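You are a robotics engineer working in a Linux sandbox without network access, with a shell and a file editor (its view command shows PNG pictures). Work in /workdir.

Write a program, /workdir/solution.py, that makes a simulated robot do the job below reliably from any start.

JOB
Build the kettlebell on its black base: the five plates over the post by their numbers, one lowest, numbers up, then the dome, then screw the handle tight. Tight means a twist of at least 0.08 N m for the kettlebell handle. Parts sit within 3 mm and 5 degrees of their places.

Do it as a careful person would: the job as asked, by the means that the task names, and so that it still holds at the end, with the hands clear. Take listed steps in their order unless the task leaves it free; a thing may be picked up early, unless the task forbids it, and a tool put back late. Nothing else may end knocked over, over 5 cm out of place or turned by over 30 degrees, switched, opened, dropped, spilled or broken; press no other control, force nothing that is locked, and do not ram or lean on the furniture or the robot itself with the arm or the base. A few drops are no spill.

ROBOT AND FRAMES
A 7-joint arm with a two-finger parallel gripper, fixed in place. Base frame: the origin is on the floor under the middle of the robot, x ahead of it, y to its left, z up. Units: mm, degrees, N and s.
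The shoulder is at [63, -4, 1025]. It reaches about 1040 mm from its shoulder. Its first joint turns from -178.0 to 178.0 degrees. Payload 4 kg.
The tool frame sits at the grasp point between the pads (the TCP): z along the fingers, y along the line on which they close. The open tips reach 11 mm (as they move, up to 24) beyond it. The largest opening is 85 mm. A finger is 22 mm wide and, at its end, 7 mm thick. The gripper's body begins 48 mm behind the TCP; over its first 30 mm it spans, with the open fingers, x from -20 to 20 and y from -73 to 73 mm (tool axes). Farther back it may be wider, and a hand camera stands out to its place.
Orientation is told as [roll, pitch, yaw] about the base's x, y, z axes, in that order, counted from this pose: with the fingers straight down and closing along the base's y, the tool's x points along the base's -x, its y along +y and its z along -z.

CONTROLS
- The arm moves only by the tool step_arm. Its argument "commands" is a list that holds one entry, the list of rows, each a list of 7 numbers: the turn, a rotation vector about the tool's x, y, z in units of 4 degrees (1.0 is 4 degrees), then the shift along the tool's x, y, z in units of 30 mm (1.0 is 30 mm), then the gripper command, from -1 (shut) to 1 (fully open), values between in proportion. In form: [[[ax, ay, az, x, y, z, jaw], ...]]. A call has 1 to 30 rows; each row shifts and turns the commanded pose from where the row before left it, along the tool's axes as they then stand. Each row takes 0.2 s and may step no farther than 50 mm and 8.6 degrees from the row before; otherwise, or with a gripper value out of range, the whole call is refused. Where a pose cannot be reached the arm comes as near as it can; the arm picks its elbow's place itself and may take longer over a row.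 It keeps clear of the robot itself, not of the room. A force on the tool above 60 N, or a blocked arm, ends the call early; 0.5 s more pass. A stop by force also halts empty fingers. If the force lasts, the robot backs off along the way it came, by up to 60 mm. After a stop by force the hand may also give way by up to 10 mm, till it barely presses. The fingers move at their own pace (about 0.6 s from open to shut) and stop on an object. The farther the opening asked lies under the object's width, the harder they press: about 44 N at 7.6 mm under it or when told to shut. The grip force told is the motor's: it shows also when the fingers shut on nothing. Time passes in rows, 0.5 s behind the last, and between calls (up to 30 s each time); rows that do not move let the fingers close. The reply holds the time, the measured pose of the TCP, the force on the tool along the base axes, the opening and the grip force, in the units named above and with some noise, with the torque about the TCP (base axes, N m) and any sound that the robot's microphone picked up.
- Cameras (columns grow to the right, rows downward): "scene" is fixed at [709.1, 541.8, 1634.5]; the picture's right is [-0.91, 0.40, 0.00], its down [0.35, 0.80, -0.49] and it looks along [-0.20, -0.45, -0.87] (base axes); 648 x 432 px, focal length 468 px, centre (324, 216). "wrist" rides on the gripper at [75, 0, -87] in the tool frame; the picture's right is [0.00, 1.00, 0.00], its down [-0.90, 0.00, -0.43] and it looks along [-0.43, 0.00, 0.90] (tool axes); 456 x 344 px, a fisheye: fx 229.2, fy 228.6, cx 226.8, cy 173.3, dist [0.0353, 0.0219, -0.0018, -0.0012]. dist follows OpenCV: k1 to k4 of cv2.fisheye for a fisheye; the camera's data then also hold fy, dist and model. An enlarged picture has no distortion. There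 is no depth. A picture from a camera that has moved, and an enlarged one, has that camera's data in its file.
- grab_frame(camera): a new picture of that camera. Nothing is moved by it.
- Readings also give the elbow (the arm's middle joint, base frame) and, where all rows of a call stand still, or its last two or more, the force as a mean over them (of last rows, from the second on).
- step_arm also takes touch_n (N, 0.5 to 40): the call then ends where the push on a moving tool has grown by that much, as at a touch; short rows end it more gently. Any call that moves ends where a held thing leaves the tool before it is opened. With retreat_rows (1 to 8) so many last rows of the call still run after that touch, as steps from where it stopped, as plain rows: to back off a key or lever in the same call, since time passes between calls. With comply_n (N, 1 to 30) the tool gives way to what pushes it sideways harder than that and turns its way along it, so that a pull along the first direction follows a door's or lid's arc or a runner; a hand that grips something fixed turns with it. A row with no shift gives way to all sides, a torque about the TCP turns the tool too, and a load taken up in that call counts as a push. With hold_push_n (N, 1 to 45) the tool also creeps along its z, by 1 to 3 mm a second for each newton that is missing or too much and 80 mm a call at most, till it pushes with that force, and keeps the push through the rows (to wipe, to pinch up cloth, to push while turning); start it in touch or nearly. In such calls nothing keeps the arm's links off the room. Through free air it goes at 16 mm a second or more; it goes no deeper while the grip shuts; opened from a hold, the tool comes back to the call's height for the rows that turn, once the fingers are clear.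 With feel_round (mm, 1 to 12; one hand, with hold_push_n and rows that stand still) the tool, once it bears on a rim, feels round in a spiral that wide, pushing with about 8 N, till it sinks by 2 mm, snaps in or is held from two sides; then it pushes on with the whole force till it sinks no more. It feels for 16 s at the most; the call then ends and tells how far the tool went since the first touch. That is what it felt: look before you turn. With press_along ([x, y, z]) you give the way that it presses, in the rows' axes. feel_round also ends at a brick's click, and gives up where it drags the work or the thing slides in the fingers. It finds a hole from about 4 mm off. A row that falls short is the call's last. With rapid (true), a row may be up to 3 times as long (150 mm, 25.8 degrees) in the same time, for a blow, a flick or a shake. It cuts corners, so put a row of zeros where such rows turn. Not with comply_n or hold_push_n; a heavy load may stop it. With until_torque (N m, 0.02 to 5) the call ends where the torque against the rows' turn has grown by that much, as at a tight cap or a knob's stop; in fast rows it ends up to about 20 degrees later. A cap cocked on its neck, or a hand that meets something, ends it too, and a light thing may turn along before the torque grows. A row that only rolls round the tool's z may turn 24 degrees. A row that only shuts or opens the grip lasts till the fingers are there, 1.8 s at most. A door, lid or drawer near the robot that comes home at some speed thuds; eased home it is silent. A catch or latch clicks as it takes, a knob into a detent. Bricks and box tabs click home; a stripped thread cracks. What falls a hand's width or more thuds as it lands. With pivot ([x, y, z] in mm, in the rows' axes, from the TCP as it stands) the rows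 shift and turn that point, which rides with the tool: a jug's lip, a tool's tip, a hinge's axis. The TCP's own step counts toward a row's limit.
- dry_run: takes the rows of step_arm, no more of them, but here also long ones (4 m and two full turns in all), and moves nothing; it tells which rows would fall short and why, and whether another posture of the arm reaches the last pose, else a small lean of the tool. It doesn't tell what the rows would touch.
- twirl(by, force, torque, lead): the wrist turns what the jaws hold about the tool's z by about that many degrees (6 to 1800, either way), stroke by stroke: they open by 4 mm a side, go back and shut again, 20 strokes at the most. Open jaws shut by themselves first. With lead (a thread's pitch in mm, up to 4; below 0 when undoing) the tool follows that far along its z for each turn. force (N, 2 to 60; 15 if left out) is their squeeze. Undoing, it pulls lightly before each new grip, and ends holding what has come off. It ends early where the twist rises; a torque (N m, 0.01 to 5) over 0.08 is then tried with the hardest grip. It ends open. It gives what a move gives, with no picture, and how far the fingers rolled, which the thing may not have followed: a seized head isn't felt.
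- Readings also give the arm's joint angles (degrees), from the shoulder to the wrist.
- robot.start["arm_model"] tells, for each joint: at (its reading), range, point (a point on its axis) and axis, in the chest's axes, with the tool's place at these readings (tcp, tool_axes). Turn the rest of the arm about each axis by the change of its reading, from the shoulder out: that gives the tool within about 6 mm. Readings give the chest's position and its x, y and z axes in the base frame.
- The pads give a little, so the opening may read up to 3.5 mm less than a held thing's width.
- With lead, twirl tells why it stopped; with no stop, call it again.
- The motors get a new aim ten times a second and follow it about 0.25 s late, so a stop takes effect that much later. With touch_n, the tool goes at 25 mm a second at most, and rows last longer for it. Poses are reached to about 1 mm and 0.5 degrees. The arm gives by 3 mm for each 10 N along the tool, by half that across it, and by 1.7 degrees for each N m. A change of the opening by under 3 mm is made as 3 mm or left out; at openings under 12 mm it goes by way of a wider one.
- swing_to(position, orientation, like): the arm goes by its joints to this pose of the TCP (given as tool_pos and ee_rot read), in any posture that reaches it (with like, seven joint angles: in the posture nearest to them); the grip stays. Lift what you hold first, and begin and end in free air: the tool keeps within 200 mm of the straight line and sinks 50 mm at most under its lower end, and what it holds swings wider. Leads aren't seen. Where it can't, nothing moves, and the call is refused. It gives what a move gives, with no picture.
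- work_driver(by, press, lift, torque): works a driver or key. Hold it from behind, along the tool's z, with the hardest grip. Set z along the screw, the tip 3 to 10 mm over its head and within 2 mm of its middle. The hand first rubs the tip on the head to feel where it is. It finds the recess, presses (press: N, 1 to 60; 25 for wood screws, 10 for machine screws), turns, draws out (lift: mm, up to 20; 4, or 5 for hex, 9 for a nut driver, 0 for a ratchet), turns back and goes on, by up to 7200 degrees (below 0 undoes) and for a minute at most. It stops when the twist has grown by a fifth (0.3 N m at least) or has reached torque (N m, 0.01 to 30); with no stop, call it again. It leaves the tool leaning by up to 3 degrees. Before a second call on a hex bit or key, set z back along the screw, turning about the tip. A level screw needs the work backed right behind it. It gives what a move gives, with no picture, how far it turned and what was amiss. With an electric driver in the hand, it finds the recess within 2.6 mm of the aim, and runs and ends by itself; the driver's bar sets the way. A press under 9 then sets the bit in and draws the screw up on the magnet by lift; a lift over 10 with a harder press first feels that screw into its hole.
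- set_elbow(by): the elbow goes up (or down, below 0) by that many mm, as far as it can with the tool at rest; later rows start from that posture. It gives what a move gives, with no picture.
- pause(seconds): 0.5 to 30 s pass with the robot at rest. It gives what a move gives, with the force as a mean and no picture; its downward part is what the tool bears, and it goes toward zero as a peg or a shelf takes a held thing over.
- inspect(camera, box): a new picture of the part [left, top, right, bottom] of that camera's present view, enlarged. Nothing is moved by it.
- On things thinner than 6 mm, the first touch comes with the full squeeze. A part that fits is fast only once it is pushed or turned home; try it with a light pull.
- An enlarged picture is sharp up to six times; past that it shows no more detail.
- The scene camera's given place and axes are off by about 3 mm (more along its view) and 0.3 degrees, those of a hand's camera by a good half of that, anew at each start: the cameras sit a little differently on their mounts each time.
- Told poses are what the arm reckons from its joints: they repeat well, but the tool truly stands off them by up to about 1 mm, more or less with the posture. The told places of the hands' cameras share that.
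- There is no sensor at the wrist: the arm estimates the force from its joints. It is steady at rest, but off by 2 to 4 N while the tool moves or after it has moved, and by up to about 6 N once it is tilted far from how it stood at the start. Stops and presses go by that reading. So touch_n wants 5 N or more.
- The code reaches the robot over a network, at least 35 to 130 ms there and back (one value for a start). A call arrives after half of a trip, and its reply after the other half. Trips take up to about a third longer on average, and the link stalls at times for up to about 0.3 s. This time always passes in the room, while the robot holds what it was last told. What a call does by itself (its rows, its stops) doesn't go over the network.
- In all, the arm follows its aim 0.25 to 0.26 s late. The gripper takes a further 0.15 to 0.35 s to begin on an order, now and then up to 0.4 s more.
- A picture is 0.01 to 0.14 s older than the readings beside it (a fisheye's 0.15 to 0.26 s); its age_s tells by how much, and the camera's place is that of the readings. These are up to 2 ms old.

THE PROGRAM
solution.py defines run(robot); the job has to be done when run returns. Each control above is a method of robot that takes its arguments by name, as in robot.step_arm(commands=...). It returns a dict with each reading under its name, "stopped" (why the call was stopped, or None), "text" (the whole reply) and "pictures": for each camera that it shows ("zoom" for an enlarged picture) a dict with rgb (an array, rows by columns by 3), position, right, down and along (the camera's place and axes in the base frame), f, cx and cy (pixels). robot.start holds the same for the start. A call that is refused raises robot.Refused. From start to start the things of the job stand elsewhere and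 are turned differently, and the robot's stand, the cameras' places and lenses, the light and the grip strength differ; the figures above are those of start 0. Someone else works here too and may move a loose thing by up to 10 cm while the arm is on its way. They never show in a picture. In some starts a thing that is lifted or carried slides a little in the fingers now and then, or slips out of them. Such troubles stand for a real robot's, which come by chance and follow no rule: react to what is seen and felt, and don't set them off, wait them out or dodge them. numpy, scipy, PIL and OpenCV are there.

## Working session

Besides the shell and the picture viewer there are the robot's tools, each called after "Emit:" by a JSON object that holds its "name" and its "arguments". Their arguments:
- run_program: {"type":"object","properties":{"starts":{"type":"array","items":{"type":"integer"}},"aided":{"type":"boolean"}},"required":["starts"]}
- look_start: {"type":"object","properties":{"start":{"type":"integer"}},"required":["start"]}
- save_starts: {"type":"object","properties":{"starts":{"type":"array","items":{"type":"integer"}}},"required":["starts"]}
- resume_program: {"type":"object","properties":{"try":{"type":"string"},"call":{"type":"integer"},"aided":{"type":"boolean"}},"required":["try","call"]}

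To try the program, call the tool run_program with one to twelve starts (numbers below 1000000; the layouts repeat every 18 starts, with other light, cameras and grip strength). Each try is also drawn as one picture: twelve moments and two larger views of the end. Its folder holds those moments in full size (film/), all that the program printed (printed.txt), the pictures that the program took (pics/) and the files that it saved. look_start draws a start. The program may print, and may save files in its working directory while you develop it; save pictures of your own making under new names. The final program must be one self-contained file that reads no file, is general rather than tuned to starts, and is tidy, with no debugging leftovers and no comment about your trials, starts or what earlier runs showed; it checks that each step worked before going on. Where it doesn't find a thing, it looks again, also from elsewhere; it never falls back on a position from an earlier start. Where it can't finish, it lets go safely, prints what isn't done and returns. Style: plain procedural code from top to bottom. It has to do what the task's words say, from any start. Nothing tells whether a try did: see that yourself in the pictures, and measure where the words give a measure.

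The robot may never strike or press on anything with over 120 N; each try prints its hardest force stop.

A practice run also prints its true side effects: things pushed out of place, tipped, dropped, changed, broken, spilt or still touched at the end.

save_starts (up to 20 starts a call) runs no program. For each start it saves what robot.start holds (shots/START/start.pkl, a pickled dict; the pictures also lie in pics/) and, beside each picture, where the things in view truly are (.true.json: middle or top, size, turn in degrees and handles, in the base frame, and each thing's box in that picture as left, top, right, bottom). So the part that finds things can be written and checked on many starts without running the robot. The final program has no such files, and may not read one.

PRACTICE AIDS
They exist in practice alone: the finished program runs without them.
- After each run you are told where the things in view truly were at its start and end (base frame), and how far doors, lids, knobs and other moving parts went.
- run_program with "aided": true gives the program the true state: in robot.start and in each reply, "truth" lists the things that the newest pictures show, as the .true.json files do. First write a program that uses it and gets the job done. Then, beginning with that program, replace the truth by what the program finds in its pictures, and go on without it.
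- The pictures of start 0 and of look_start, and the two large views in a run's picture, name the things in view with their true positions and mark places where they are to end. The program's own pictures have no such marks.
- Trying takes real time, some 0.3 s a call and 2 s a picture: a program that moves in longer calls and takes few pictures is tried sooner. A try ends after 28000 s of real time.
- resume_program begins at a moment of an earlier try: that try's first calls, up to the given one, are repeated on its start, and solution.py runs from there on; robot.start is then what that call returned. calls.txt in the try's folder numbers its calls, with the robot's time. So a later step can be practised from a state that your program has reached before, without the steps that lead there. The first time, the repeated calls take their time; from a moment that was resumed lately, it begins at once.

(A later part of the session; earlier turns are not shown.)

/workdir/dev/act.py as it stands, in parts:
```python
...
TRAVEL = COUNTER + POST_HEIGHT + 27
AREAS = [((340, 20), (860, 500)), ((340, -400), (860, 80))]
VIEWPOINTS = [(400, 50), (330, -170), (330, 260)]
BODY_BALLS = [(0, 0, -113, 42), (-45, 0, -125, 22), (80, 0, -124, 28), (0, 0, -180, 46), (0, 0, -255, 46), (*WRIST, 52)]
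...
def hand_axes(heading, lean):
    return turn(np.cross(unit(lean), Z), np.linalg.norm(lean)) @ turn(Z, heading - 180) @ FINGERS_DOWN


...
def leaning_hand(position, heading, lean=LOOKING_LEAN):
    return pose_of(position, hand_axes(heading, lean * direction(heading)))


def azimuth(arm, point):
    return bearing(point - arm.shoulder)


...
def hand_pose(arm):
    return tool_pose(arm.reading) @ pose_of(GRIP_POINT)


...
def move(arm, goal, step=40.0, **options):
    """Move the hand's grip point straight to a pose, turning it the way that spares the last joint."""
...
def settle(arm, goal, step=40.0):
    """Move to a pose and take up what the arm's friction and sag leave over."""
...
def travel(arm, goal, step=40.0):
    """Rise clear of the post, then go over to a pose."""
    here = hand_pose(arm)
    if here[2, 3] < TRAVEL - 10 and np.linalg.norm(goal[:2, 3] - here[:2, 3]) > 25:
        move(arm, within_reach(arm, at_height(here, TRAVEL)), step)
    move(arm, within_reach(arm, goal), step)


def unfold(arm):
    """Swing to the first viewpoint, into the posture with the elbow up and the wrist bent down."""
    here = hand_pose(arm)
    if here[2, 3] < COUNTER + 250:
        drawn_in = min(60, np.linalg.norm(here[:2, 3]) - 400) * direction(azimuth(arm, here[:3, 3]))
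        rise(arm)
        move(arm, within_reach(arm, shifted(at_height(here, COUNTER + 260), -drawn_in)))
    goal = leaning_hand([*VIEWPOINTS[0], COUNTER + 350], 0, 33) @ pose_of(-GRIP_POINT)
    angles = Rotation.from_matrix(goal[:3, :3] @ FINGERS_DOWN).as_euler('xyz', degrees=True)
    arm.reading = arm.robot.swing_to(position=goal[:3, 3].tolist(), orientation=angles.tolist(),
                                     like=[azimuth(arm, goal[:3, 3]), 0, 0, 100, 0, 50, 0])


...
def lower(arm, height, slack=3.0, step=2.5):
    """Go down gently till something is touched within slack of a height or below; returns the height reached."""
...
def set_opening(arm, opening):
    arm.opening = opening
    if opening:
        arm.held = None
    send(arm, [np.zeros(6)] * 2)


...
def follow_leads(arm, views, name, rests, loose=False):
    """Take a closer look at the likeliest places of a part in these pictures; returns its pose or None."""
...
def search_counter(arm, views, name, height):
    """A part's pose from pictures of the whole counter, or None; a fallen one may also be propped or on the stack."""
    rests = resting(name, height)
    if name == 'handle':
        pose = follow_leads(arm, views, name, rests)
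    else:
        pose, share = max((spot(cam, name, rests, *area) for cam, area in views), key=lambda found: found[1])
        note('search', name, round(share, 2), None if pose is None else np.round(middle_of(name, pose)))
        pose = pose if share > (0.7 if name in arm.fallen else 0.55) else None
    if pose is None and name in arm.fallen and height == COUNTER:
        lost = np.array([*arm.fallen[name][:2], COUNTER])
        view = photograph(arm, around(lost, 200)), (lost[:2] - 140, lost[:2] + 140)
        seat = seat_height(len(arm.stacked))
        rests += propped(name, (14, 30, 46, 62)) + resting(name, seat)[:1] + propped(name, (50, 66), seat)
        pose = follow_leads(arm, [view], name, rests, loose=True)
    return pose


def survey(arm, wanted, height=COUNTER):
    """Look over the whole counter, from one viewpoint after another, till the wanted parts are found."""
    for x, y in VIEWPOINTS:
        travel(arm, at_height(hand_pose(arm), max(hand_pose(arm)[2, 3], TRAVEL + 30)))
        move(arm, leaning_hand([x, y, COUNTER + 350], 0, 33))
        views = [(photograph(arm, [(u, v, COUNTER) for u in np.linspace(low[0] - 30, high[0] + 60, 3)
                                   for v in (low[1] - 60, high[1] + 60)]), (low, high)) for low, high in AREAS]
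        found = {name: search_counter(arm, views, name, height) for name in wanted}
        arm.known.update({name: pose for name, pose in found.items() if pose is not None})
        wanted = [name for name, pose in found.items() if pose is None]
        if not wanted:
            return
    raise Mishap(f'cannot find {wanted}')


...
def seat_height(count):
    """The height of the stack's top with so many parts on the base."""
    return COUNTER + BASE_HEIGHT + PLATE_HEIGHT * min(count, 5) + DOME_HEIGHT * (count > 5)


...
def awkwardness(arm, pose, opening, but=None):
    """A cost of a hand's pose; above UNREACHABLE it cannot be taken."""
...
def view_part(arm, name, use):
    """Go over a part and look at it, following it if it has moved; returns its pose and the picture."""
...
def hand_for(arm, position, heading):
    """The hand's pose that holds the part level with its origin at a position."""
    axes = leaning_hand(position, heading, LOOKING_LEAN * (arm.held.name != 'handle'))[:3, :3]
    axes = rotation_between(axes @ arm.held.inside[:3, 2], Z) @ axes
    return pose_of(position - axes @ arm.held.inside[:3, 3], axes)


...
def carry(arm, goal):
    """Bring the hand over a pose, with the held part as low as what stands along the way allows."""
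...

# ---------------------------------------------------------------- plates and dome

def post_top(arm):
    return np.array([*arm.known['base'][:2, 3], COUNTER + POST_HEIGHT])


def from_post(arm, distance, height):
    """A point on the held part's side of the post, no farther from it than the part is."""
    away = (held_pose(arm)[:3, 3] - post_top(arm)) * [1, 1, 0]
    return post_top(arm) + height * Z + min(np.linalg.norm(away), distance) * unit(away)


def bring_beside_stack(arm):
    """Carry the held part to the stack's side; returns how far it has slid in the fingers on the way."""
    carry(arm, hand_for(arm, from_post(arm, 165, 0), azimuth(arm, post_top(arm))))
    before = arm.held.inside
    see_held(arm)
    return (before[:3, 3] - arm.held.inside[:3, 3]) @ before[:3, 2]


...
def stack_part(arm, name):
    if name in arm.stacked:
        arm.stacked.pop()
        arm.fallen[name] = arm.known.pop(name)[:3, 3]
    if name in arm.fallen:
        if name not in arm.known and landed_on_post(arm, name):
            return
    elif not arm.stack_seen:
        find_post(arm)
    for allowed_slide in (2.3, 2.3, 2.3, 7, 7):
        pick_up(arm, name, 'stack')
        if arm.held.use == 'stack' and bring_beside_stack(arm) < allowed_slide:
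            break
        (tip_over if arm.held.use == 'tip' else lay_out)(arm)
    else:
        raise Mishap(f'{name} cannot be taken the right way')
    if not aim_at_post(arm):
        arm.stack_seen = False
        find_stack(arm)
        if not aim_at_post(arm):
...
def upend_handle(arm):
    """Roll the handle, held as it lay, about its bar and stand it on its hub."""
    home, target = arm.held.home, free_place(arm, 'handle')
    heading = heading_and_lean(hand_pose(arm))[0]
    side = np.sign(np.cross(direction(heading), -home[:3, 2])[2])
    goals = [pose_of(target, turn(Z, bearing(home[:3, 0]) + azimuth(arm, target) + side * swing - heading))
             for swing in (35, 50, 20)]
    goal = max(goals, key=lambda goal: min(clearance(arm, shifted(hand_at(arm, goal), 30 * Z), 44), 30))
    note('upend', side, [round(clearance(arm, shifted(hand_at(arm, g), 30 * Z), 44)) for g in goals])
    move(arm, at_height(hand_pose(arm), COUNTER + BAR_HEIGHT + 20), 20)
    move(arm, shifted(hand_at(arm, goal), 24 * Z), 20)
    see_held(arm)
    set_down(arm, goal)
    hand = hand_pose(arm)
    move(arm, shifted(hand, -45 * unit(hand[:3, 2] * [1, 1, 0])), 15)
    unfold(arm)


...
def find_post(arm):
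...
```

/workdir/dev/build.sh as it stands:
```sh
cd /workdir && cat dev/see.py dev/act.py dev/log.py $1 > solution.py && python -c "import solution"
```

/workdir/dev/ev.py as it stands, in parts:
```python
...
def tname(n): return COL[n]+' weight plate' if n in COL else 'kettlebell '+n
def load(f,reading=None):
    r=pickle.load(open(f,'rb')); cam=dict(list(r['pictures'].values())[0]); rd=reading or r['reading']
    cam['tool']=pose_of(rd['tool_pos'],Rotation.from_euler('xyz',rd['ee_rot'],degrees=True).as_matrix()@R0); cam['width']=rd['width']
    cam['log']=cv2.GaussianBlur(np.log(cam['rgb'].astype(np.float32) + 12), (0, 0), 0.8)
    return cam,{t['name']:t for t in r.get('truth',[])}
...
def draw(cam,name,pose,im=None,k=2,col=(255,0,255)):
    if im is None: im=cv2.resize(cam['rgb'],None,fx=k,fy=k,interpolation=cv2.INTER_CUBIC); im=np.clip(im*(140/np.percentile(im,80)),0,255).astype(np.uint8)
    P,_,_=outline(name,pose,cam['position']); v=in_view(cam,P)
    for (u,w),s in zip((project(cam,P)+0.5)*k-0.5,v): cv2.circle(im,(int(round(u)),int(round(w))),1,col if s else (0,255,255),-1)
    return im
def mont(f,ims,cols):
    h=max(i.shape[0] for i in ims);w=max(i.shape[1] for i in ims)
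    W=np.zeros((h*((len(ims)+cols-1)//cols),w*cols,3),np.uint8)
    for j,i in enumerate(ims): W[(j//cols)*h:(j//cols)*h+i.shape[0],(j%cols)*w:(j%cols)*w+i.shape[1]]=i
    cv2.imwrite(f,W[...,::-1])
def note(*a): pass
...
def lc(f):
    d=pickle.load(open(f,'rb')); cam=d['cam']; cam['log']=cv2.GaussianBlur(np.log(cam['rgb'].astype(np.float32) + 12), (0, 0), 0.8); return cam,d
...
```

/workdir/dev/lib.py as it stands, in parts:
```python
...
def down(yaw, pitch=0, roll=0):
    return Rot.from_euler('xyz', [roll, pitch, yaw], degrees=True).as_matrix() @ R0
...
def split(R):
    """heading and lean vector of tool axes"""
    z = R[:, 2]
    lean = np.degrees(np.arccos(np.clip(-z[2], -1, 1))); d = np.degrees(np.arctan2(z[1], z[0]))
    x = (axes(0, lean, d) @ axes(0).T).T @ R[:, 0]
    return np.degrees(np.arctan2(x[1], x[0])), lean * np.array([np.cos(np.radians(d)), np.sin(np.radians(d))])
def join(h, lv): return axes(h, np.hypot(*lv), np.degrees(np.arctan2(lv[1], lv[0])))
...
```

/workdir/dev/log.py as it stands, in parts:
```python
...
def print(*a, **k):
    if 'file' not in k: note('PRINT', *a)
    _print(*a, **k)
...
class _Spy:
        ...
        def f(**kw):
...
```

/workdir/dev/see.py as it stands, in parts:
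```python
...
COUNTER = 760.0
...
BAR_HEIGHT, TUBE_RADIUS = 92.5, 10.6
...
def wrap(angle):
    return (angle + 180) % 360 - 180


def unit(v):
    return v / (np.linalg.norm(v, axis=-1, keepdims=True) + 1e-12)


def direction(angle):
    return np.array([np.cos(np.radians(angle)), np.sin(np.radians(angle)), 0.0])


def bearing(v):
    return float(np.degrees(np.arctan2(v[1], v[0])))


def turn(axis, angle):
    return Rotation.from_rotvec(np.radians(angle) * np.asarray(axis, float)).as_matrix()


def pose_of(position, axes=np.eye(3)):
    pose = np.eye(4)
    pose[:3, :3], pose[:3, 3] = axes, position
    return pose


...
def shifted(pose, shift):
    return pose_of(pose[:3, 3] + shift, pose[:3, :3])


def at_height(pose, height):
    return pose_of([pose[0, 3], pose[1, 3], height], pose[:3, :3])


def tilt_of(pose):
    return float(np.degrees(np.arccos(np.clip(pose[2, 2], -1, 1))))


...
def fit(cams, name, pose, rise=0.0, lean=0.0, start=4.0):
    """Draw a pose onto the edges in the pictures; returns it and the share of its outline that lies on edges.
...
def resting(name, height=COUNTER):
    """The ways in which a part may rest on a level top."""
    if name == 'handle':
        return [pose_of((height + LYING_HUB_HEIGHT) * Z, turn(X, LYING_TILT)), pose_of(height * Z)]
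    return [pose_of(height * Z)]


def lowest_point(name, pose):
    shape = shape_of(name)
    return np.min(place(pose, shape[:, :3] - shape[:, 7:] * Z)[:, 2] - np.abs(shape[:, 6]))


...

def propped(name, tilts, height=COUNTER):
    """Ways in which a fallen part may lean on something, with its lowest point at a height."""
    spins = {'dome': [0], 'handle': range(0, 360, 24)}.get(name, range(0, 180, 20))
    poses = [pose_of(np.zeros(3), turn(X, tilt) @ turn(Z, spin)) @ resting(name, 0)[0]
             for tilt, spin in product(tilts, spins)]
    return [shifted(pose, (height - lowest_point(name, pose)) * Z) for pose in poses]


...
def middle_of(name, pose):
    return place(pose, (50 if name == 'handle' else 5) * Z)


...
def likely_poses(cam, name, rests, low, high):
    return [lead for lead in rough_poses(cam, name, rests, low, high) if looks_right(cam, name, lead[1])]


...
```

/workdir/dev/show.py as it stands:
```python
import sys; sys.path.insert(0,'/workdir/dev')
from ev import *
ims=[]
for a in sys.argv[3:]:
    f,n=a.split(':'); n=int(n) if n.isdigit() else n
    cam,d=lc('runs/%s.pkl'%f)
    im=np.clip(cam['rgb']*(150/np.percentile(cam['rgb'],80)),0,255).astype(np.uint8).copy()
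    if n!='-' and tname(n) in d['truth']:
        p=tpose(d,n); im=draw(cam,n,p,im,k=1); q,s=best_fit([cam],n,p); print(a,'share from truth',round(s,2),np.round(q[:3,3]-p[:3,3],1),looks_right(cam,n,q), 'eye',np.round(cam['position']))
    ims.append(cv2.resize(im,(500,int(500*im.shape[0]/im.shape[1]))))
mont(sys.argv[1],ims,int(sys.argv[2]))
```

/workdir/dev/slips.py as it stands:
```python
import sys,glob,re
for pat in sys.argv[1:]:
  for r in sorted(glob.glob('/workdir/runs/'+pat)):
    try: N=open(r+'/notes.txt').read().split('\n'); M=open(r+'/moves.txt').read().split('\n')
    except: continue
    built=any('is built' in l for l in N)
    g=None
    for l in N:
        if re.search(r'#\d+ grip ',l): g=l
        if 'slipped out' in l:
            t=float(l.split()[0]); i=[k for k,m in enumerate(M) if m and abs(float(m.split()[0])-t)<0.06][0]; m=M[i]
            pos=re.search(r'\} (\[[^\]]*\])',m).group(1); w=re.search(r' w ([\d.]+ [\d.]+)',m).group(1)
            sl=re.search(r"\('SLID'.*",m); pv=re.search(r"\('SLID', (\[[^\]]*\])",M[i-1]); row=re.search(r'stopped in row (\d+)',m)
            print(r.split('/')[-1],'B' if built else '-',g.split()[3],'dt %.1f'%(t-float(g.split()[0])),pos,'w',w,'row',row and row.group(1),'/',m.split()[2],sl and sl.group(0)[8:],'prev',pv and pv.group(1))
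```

```bash
cd /workdir && python dev/slips.py '022*' | cut -c1-170; cat > dev/stats.py <<'E'
import sys,glob,re,numpy as np,collections
S=collections.defaultdict(list)
for pat in sys.argv[1:]:
  for r in sorted(glob.glob('/workdir/runs/'+pat)):
    prev=''
    for l in open(r+'/notes.txt'):
        w=l.split(); k=w[2]; tag=r.split('/')[-1][:3]+'/'+r.split('start')[-1]+w[1]
        kind=lambda n:'plate' if n.isdigit() else n
        if k=='look': S['look %s %s'%(kind(w[3]),'beside' if prev=='held' else w[4])].append((float(w[5]),tag))
        elif k in('search','held','free','close'): S[k+' '+kind(w[3])].append((float(w[4]),tag))
        elif k=='tip': S['tip '+('held' if prev=='held' else 'free')].append((float(w[3]),tag))
        elif k=='touch': S['touch '+kind(w[3])].append((-abs(float(w[4])),tag))
        elif k=='down': S['down'].append((-abs(float(w[3])),tag))
        elif k=='set': S['set down'].append((-abs(float(w[5])),tag))
        elif k=='over': S['over handle'].append((float(w[4]),tag)); S['over dome'].append((float(re.search(r'\] ([\d.]+) \[',l).group(1)),tag))
        elif k=='on' and w[3]=='the': S['on the post'].append((float(w[5]),tag))
        elif k=='felt': S['felt'].append((0,tag))
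        prev=k
for k,v in sorted(S.items()):
    v.sort(); print('%-22s n=%3d med %.2f  low:'%(k,len(v),np.median([a for a,_ in v])),' '.join('%.2f(%s)'%a for a in v[:3]))
E
python dev/stats.py '022*'
```

```text
022_start37 B dome dt 2.9 [599.3, -127.0, 861.6] w 0.0 2.9 row 5 / 5  [1.3, 3.3, -62.5], 0) [] prev [-0.0, 0.0, -0.3]
022_start62 B handle dt 1.5 [504.6, -199.9, 868.3] w 0.0 17.5 row 6 / 8  [-4.8, -2.4, -81.4], 98) [] prev None
022_start69 B dome dt 5.1 [675.5, 80.7, 926.9] w 10.5 3.0 row 6 / 6  [-1.1, -17.1, -128.2], 0) [] prev [-0.1, 0.6, 0.1]
022_start75 B 4 dt 1.4 [658.5, 264.4, 846.6] w 0.0 20.2 row 5 / 5  [3.2, -0.3, -59.2], 1) [] prev None
022_start75 B 4 dt 1.3 [661.0, 265.6, 844.0] w 23.5 0.0 row 4 / 5  [2.1, 2.4, -57.3], 0) [] prev None
022_start78 B 2 dt 1.6 [455.6, 371.1, 845.9] w 0.0 30.5 row 5 / 5  [-0.6, -1.3, -59.8], 0) [] prev None
022_start78 B 3 dt 1.3 [442.5, -186.8, 845.5] w 22.4 2.0 row 5 / 5  [-3.2, -2.6, -59.6], 0) [] prev None
022_start78 B handle dt 1.2 [469.9, -161.5, 924.5] w 0.0 30.4 row 5 / 6  [0.9, -1.6, -69.8], 0) [] prev None
022_start79 B 2 dt 1.3 [539.5, 310.0, 845.8] w 0.0 16.8 row 5 / 5  [-0.3, 0.9, -59.8], 0) [] prev None
022_start79 B handle dt 1.4 [532.3, -217.7, 854.8] w 0.0 15.4 row 5 / 8  [0.6, 1.3, -67.7], 98) [] prev None
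close dome             n= 10 med 0.97  low: 0.92(022/37#39) 0.95(022/75#47) 0.96(022/69#39)
close handle           n= 27 med 0.86  low: 0.73(022/62#47) 0.75(022/79#68) 0.78(022/75#59)
close plate            n= 45 med 0.97  low: 0.90(022/75#35) 0.91(022/75#31) 0.92(022/37#33)
down                   n= 48 med -0.65  low: -5.10(022/56#25) -2.40(022/69#12) -2.10(022/78#33)
free dome              n= 10 med 0.97  low: 0.94(022/37#39) 0.95(022/75#47) 0.96(022/78#49)
free handle            n= 27 med 0.86  low: 0.73(022/62#47) 0.76(022/79#68) 0.79(022/75#59)
free plate             n= 45 med 0.97  low: 0.89(022/75#35) 0.90(022/75#31) 0.92(022/72#33)
held dome              n= 17 med 0.99  low: 0.97(022/78#52) 0.98(022/37#46) 0.98(022/69#48)
held handle            n=  8 med 0.90  low: 0.81(022/75#56) 0.88(022/69#54) 0.88(022/78#58)
held plate             n= 84 med 0.97  low: 0.89(022/79#31) 0.90(022/79#27) 0.91(022/75#24)
look base 25           n=  8 med 1.00  low: 0.99(022/75#7) 1.00(022/37#7) 1.00(022/56#7)
look base beside       n=  8 med 0.95  low: 0.94(022/75#11) 0.94(022/79#14) 0.95(022/37#11)
look dome 25           n= 27 med 0.89  low: 0.74(022/79#66) 0.78(022/79#52) 0.80(022/75#51)
look handle 25         n= 27 med 0.86  low: 0.75(022/79#67) 0.77(022/62#46) 0.77(022/75#58)
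look plate 120         n=  1 med 0.00  low: 0.00(022/78#39)
look plate 25          n=109 med 0.90  low: 0.77(022/75#14) 0.78(022/75#40) 0.79(022/78#28)
look plate beside      n= 41 med 0.81  low: 0.00(022/78#38) 0.65(022/56#30) 0.66(022/56#42)
on the post            n= 16 med 0.89  low: 0.81(022/62#61) 0.83(022/37#58) 0.83(022/75#61)
over dome              n=  8 med 0.94  low: 0.83(022/75#60) 0.85(022/79#69) 0.89(022/62#59)
over handle            n=  8 med 0.94  low: 0.84(022/79#69) 0.87(022/75#60) 0.91(022/62#59)
search base            n=  8 med 0.90  low: 0.81(022/75#2) 0.83(022/79#2) 0.85(022/37#2)
search dome            n= 10 med 0.99  low: 0.92(022/37#2) 0.98(022/75#2) 0.99(022/37#41)
search plate           n= 45 med 0.77  low: 0.65(022/79#20) 0.66(022/79#2) 0.66(022/79#2)
set down               n= 16 med -0.90  low: -3.50(022/56#46) -1.50(022/69#54) -1.40(022/72#45)
tip free               n= 65 med 0.95  low: 0.78(022/78#65) 0.93(022/69#19) 0.93(022/69#25)
tip held               n= 52 med 0.92  low: 0.72(022/56#43) 0.72(022/72#42) 0.75(022/62#44)
touch dome             n= 10 med -0.25  low: -0.70(022/37#39) -0.60(022/79#48) -0.50(022/78#49)
touch handle           n= 27 med -0.90  low: -1.90(022/72#45) -1.50(022/75#53) -1.40(022/75#59)
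touch plate            n= 45 med -0.40  low: -1.20(022/69#33) -1.10(022/62#16) -1.10(022/62#23)
```

```bash
cd /workdir && grep -h "#2[3-6] " runs/022_start56/notes.txt | cut -c1-130; grep -h "#3[7-9] \|#4[01] " runs/022_start78/notes.txt | cut -c1-130; t=$(grep "#25 down" runs/022_start56/notes.txt | awk '{print $1}'); awk -v t=$t '$1>t-14 && $1<t+4' runs/022_start56/moves.txt | sed 's/\[[-0-9., ]*\] \(None\|stopped\)/\1/; s/: the force.*tool got//' | cut -c1-220; python dev/show.py /tmp/o.png 3 022_start78/c038:4 022_start56/c030:3 022_start56/c042:5
```

```text
136.1 #23 held 3 0.96 [ 1.  -1.3 -0.7] [ 0.2 -1.8 -0.1]
136.1 #24 look 2 25 0.86 (array([697.9, 102.1, 796.5]), 0)
141.2 #25 held 3 0.99 [-0.8  0.2  0.3] [-0.   0.9 -0.2]
141.2 #25 tip 0.89
141.2 #25 aim [695.9 102.2 873. ] [-0.1  0.3 13.7] 0.9
148.8 #25 down 5.1 [-1.2, -0.5, -3.0]
152.5 #26 look 3 25 0.96 (array([695.4, 102.4, 806.6]), 0)
152.5 #26 tip 0.95
152.5 #26 stack 3 [695.4 102.4 800.8] 802.0 [696.1 102.4 873. ]
211.1 #37 held 4 0.98 [ 0.1 -0.5  0.7] [-0.2 -0.5  0.7]
211.1 #38 look 3 25 0.0 None
211.1 #39 look 3 120 0.0 None
216.9 #40 held 4 0.98 [ 0.  -0.1 -0.1] [ 0.7  0.7 -0.8]
216.9 #40 tip 0.92
216.9 #40 aim [579.2 185.3 873. ] [ 0.3 -0.3 13.9] 0.7
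223.2 #40 down -0.4 [-0.5, 1.0, -2.7]
227.1 #41 look 4 25 0.91 (array([580. , 185.7, 816.8]), 0)
227.1 #41 tip 0.96
227.1 #41 stack 4 [580.  185.6 811.4] 812.0 [579.5 185.1 873. ]
136.1 step_arm 15 {} [601.4, -37.3, 846.8] [0.1, 32.3, -171.0] F [-1.3, -2.5, -6.5] T [0.37, -0.23, 0.15] w 33.9 34.8 None ('SLID', [-0.2, 0.6, 0.9], 0) []
138.5 step_arm 7 {} [643.8, 30.3, 911.9] [-0.1, 33.9, -170.4] F [-2.1, -1.3, -7.2] T [0.17, -0.39, -0.06] w 33.9 34.8 None ('SLID', [-0.5, -1.6, -0.5], 2) []
140.2 step_arm 6 {} [691.0, 100.3, 912.3] [0.0, 34.1, -171.0] F [-1.3, -2.1, -6.0] T [0.25, -0.11, -0.02] w 33.9 35.1 None ('SLID', [0.2, -1.6, -1.0], 2) []
141.2 step_arm 2 {} [690.3, 100.5, 912.7] [0.0, 34.1, -171.0] F [-0.7, -1.5, -7.1] T [0.27, -0.24, 0.03] w 33.9 34.8 None ('SLID', [-0.1, -1.8, -0.4], 2) []
142.4 step_arm 2 {} [691.0, 100.4, 904.4] [0.2, 33.2, -170.4] F [-1.0, -1.7, -5.1] T [0.17, 0.01, 0.06] w 33.9 35.2 None ('SLID', [-0.0, -1.3, 0.7], 1) []
147.6 step_arm 25 {'touch_n': 6} [691.1, 99.7, 833.2] [-0.4, 33.5, -170.7] F [-1.7, -1.1, -3.2] T [0.21, -0.18, 0.06] w 33.9 34.4 stopped in row 23 ('SLID', [-0.2, -0.8, -5.1], 0) []
148.8 step_arm 5 {'touch_n': 9} [691.2, 99.8, 833.2] [-0.2, 33.4, -170.7] F [-1.2, -0.5, -3.0] T [0.23, -0.19, -0.09] w 33.9 35.0 stopped in row 3 ('SLID', [-0.3, -0.8, -5.1], 0) []
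149.8 step_arm 2 {} [691.2, 100.2, 833.6] [0.2, 33.0, -170.4] F [-0.8, 0.9, -4.9] T [0.22, -0.46, -0.04] w 33.9 35.3 None ('SLID', [-0.1, -1.1, -4.5], 1) []
151.0 step_arm 2 {} [691.5, 100.2, 834.4] [0.6, 33.1, -170.2] F [-2.4, -1.4, 0.0] T [0.22, -0.26, -0.08] w 43.5 0.1 None  []
152.5 step_arm 5 {} [683.3, 99.7, 929.4] [-0.1, 32.0, -171.0] F [-0.7, -0.9, -0.6] T [0.15, 0.03, -0.1] w 43.5 0.0 None  []
022_start78/c038:4 share from truth 0.0 [0. 0. 0.] False eye [632. 343. 957.]
022_start56/c030:3 share from truth 0.77 [-0.4  1.6 -0. ] True eye [714. 271. 959.]
022_start56/c042:5 share from truth 0.66 [-0.3  0.8 -0. ] True eye [743. -22. 973.]
```

View /tmp/o.png

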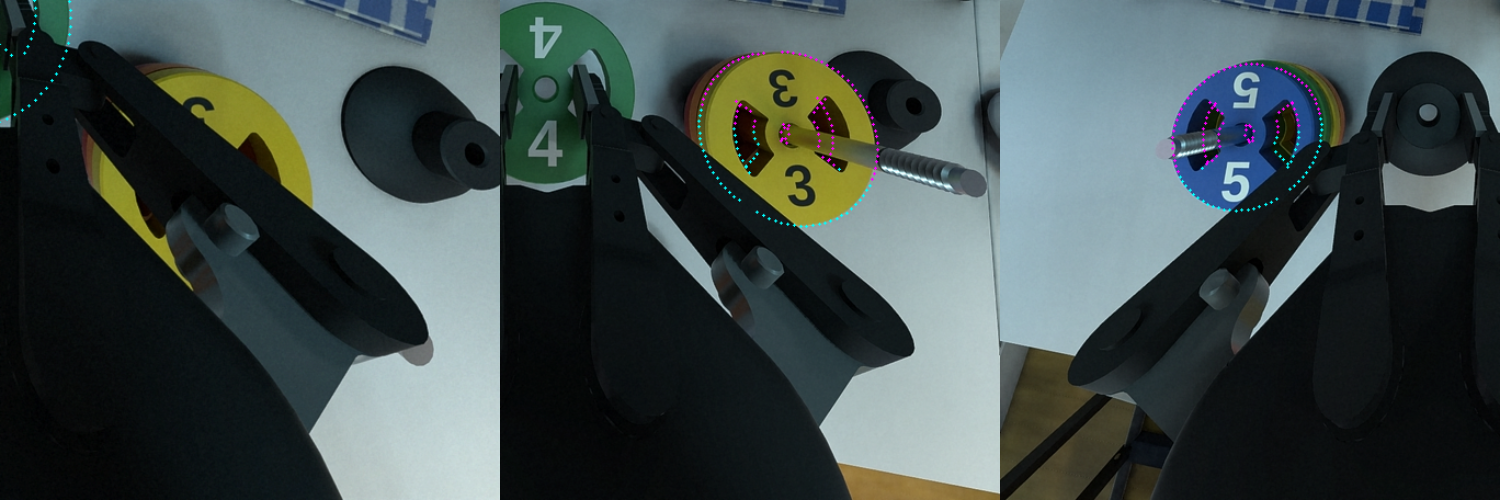

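```bash
cd /workdir && python - <<'E'
s=open('dev/see.py').read()
s=s.replace('''def propped(name, tilts, height=COUNTER):
    """Ways in which a fallen part may lean on something, with its lowest point at a height."""
    spins = {'dome': [0], 'handle': range(0, 360, 24)}.get(name, range(0, 180, 20))
    poses = [pose_of(np.zeros(3), turn(X, tilt) @ turn(Z, spin)) @ resting(name, 0)[0]
             for tilt, spin in product(tilts, spins)]
    return [shifted(pose, (height - lowest_point(name, pose)) * Z) for pose in poses]
''','''def propped(name, rest, tilts, height):
    """Poses tilted from a way of resting, as if the part leant on something, with its lowest point at a height."""
    spins = [0] if name == 'dome' else range(0, 360, 24) if tilt_of(rest) > 1 else range(0, 180, 20)
    poses = [pose_of(np.zeros(3), turn(X, tilt) @ turn(Z, spin) @ rest[:3, :3]) for tilt, spin in product(tilts, spins)]
    return [shifted(pose, (height - lowest_point(name, pose)) * Z) for pose in poses]


def fallen_poses(name, seat):
    """The ways in which a fallen part may lie or lean, on the counter or on a stack with its top at a height."""
    ways = resting(name)
    return (ways + propped(name, ways[0], (14, 30, 46, 62), COUNTER) + resting(name, seat)
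            + propped(name, ways[-1], (22,) if name == 'handle' else (50, 66), seat))
''')
open('dev/see.py','w').write(s)
s=open('dev/act.py').read()
s=s.replace('''        seat = seat_height(len(arm.stacked))
        rests += propped(name, (14, 30, 46, 62)) + resting(name, seat)[:1] + propped(name, (50, 66), seat)
        pose = follow_leads(arm, [view], name, rests, loose=True)
''','''        pose = follow_leads(arm, [view], name, fallen_poses(name, seat_height(len(arm.stacked))), loose=True)
''')
s=s.replace('''    for x, y in VIEWPOINTS:
        travel(arm, at_height(hand_pose(arm), max(hand_pose(arm)[2, 3], TRAVEL + 30)))
        move(arm, leaning_hand([x, y, COUNTER + 350], 0, 33))
''','''    beside_stack = [post_top(arm) + [-30, side, 125] for side in (-170, 170)] if 'base' in arm.known else []
    for viewpoint in VIEWPOINTS + beside_stack:
        travel(arm, at_height(hand_pose(arm), max(hand_pose(arm)[2, 3], TRAVEL + 30)))
        move(arm, leaning_hand(viewpoint, 0))
''')
s=s.replace("VIEWPOINTS = [(400, 50), (330, -170), (330, 260)]","VIEWPOINTS = [(400, 50, COUNTER + 350), (330, -170, COUNTER + 350), (330, 260, COUNTER + 350)]")
s=s.replace("leaning_hand([*VIEWPOINTS[0], COUNTER + 350], 0, 33)","leaning_hand(VIEWPOINTS[0], 0)")
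s=s.replace('''    carry(arm, hand_for(arm, from_post(arm, 165, 0), azimuth(arm, post_top(arm))))
''','''    side, outward = from_post(arm, 165, 0), azimuth(arm, post_top(arm))
    to_post = wrap(bearing(post_top(arm) - side) - outward)
    carry(arm, hand_for(arm, side, outward + to_post - np.clip(to_post, -55, 55)))
''')
s=s.replace('''    move(arm, at_height(hand_pose(arm), COUNTER + BAR_HEIGHT + 20), 20)
''','''    move(arm, shifted(hand_pose(arm), 70 * Z), 20)
''')
s=s.replace('''# ---------------------------------------------------------------- plates and dome
''','''def dome_is_upside_down(arm):
    """Lying on its boss, the dome shows its rim well above the counter, away from the stack."""
    pose = arm.known.get('dome')
    return (pose is not None and lowest_point('dome', pose) > COUNTER + 12
            and np.linalg.norm((pose[:3, 3] - post_top(arm))[:2]) > 60)


def turn_dome_over(arm):
    """Put a finger under the rim of the upturned dome, pinch the rim, roll the dome over and lay it down."""
    middle = at_height(view_part(arm, 'dome', 'stack')[0], COUNTER + 25)[:3, 3]
    arm.fallen['dome'] = arm.known.pop('dome')[:3, 3]
    ways = [[pose_of(middle - 21 * direction(way), hand_axes(way + side, 50 * direction(way))) for side in (90, -90)]
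            for way in azimuth(arm, middle) + np.arange(-60, 61, 20)]
    grip, rolled = min(ways, key=lambda ends: sum(awkwardness(arm, shifted(hand, 8 * Z), 36) for hand in ends))
    ahead, across = unit(grip[:3, 2] * [1, 1, 0]), grip[:3, 1] * np.sign(grip[2, 1])
    arm.opening = 36
    move(arm, at_height(shifted(grip, -25 * ahead), TRAVEL))
    settle(arm, shifted(grip, -25 * ahead), 20)
    move(arm, grip, 4)
    move(arm, shifted(grip, 25 * across), 4)
    set_opening(arm, 0)
    note('dome pinch', arm.reading['width'], arm.reading['force'])
    move(arm, shifted(grip, 25 * across + 45 * Z), 8)
    note('dome pinch', arm.reading['width'], arm.reading['force'])
    move(arm, shifted(rolled, 25 * across + 45 * Z))
    note('dome down', lower(arm, COUNTER + 35, 30), arm.reading['width'])
    set_opening(arm, 36)
    move(arm, shifted(hand_pose(arm), -45 * ahead - 10 * Z), 5)
    unfold(arm)


# ---------------------------------------------------------------- plates and dome
''')
s=s.replace('''    elif not arm.stack_seen:
        find_post(arm)
''','''    elif not arm.stack_seen:
        find_post(arm)
    if name == 'dome' and dome_is_upside_down(arm):
        turn_dome_over(arm)
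''')
open('dev/act.py','w').write(s)
E
sh dev/build.sh; cat > /tmp/t7.py <<'E'
import sys; sys.path.insert(0,'/workdir/dev')
from ev import *
import time,glob
name='handle'
fs=[f for f in sorted(glob.glob('runs/019_start89/c0[4-7]*.pkl')) if pickle.load(open(f,'rb'))['who']=='search_counter'][:3]
ims=[]
for f in fs:
    cam,d=lc(f); t=d['truth'].get(tname(name)); 
    c=d['known']['base'][:2,3]; t0=time.time()
    L=likely_poses(cam,name,fallen_poses(name,858),c-140,c+140)
    print(f,t and (t['centre'],t['tilt'],t['yaw']),round(time.time()-t0,1))
    for sc,p in L[:5]:
        q,s=fit([cam],name,p,rise=8,lean=8); print('  ',round(sc,2),middle_of(name,p).round(),round(tilt_of(p)),'->',round(s,2),middle_of(name,q).round(),round(tilt_of(q)))
    ims.append(cv2.resize(draw(cam,name,L[0][1],k=1),(480,480)))
mont('/tmp/o.png',ims,3)
E
python /tmp/t7.py
```

```text
runs/019_start89/c053.pkl ([702.0, 164.0, 916.0], 22, 15.0) 24.2
   0.46 [833. 212. 810.] 0 -> 0.44 [824. 205. 827.] 11
   0.45 [845. 216. 810.] 0 -> 0.43 [831. 208. 823.] 4
   0.44 [845. 204. 810.] 0 -> 0.4 [842. 203. 811.] 7
   0.43 [805. 204. 810.] 0 -> 0.49 [775. 194. 828.] 11
   0.42 [821. 200. 810.] 0 -> 0.35 [816. 196. 820.] 9
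runs/019_start89/c064.pkl ([702.0, 164.0, 916.0], 22, 15.0) 27.3
   0.51 [813. 276. 821.] 130 -> 0.36 [810. 274. 818.] 135
   0.49 [841. 280. 821.] 130 -> 0.37 [846. 284. 816.] 122
   0.48 [813. 264. 821.] 130 -> 0.33 [822. 271. 819.] 125
   0.48 [849. 300. 812.] 50 -> 0.42 [837. 288. 819.] 55
   0.48 [849. 288. 812.] 50 -> 0.4 [831. 276. 821.] 49
runs/019_start89/c075.pkl ([702.0, 164.0, 916.0], 22, 15.0) 25.1
   0.51 [761. 152. 924.] 22 -> 0.4 [761. 147. 924.] 14
   0.49 [801. 140. 924.] 22 -> 0.3 [786. 138. 925.] 17
   0.48 [805. 140. 924.] 22 -> 0.42 [801. 141. 917.] 27
   0.47 [813. 148. 924.] 22 -> 0.0 [817. 144. 923.] 15
   0.47 [781. 140. 924.] 22 -> 0.27 [770. 145. 930.] 24
```

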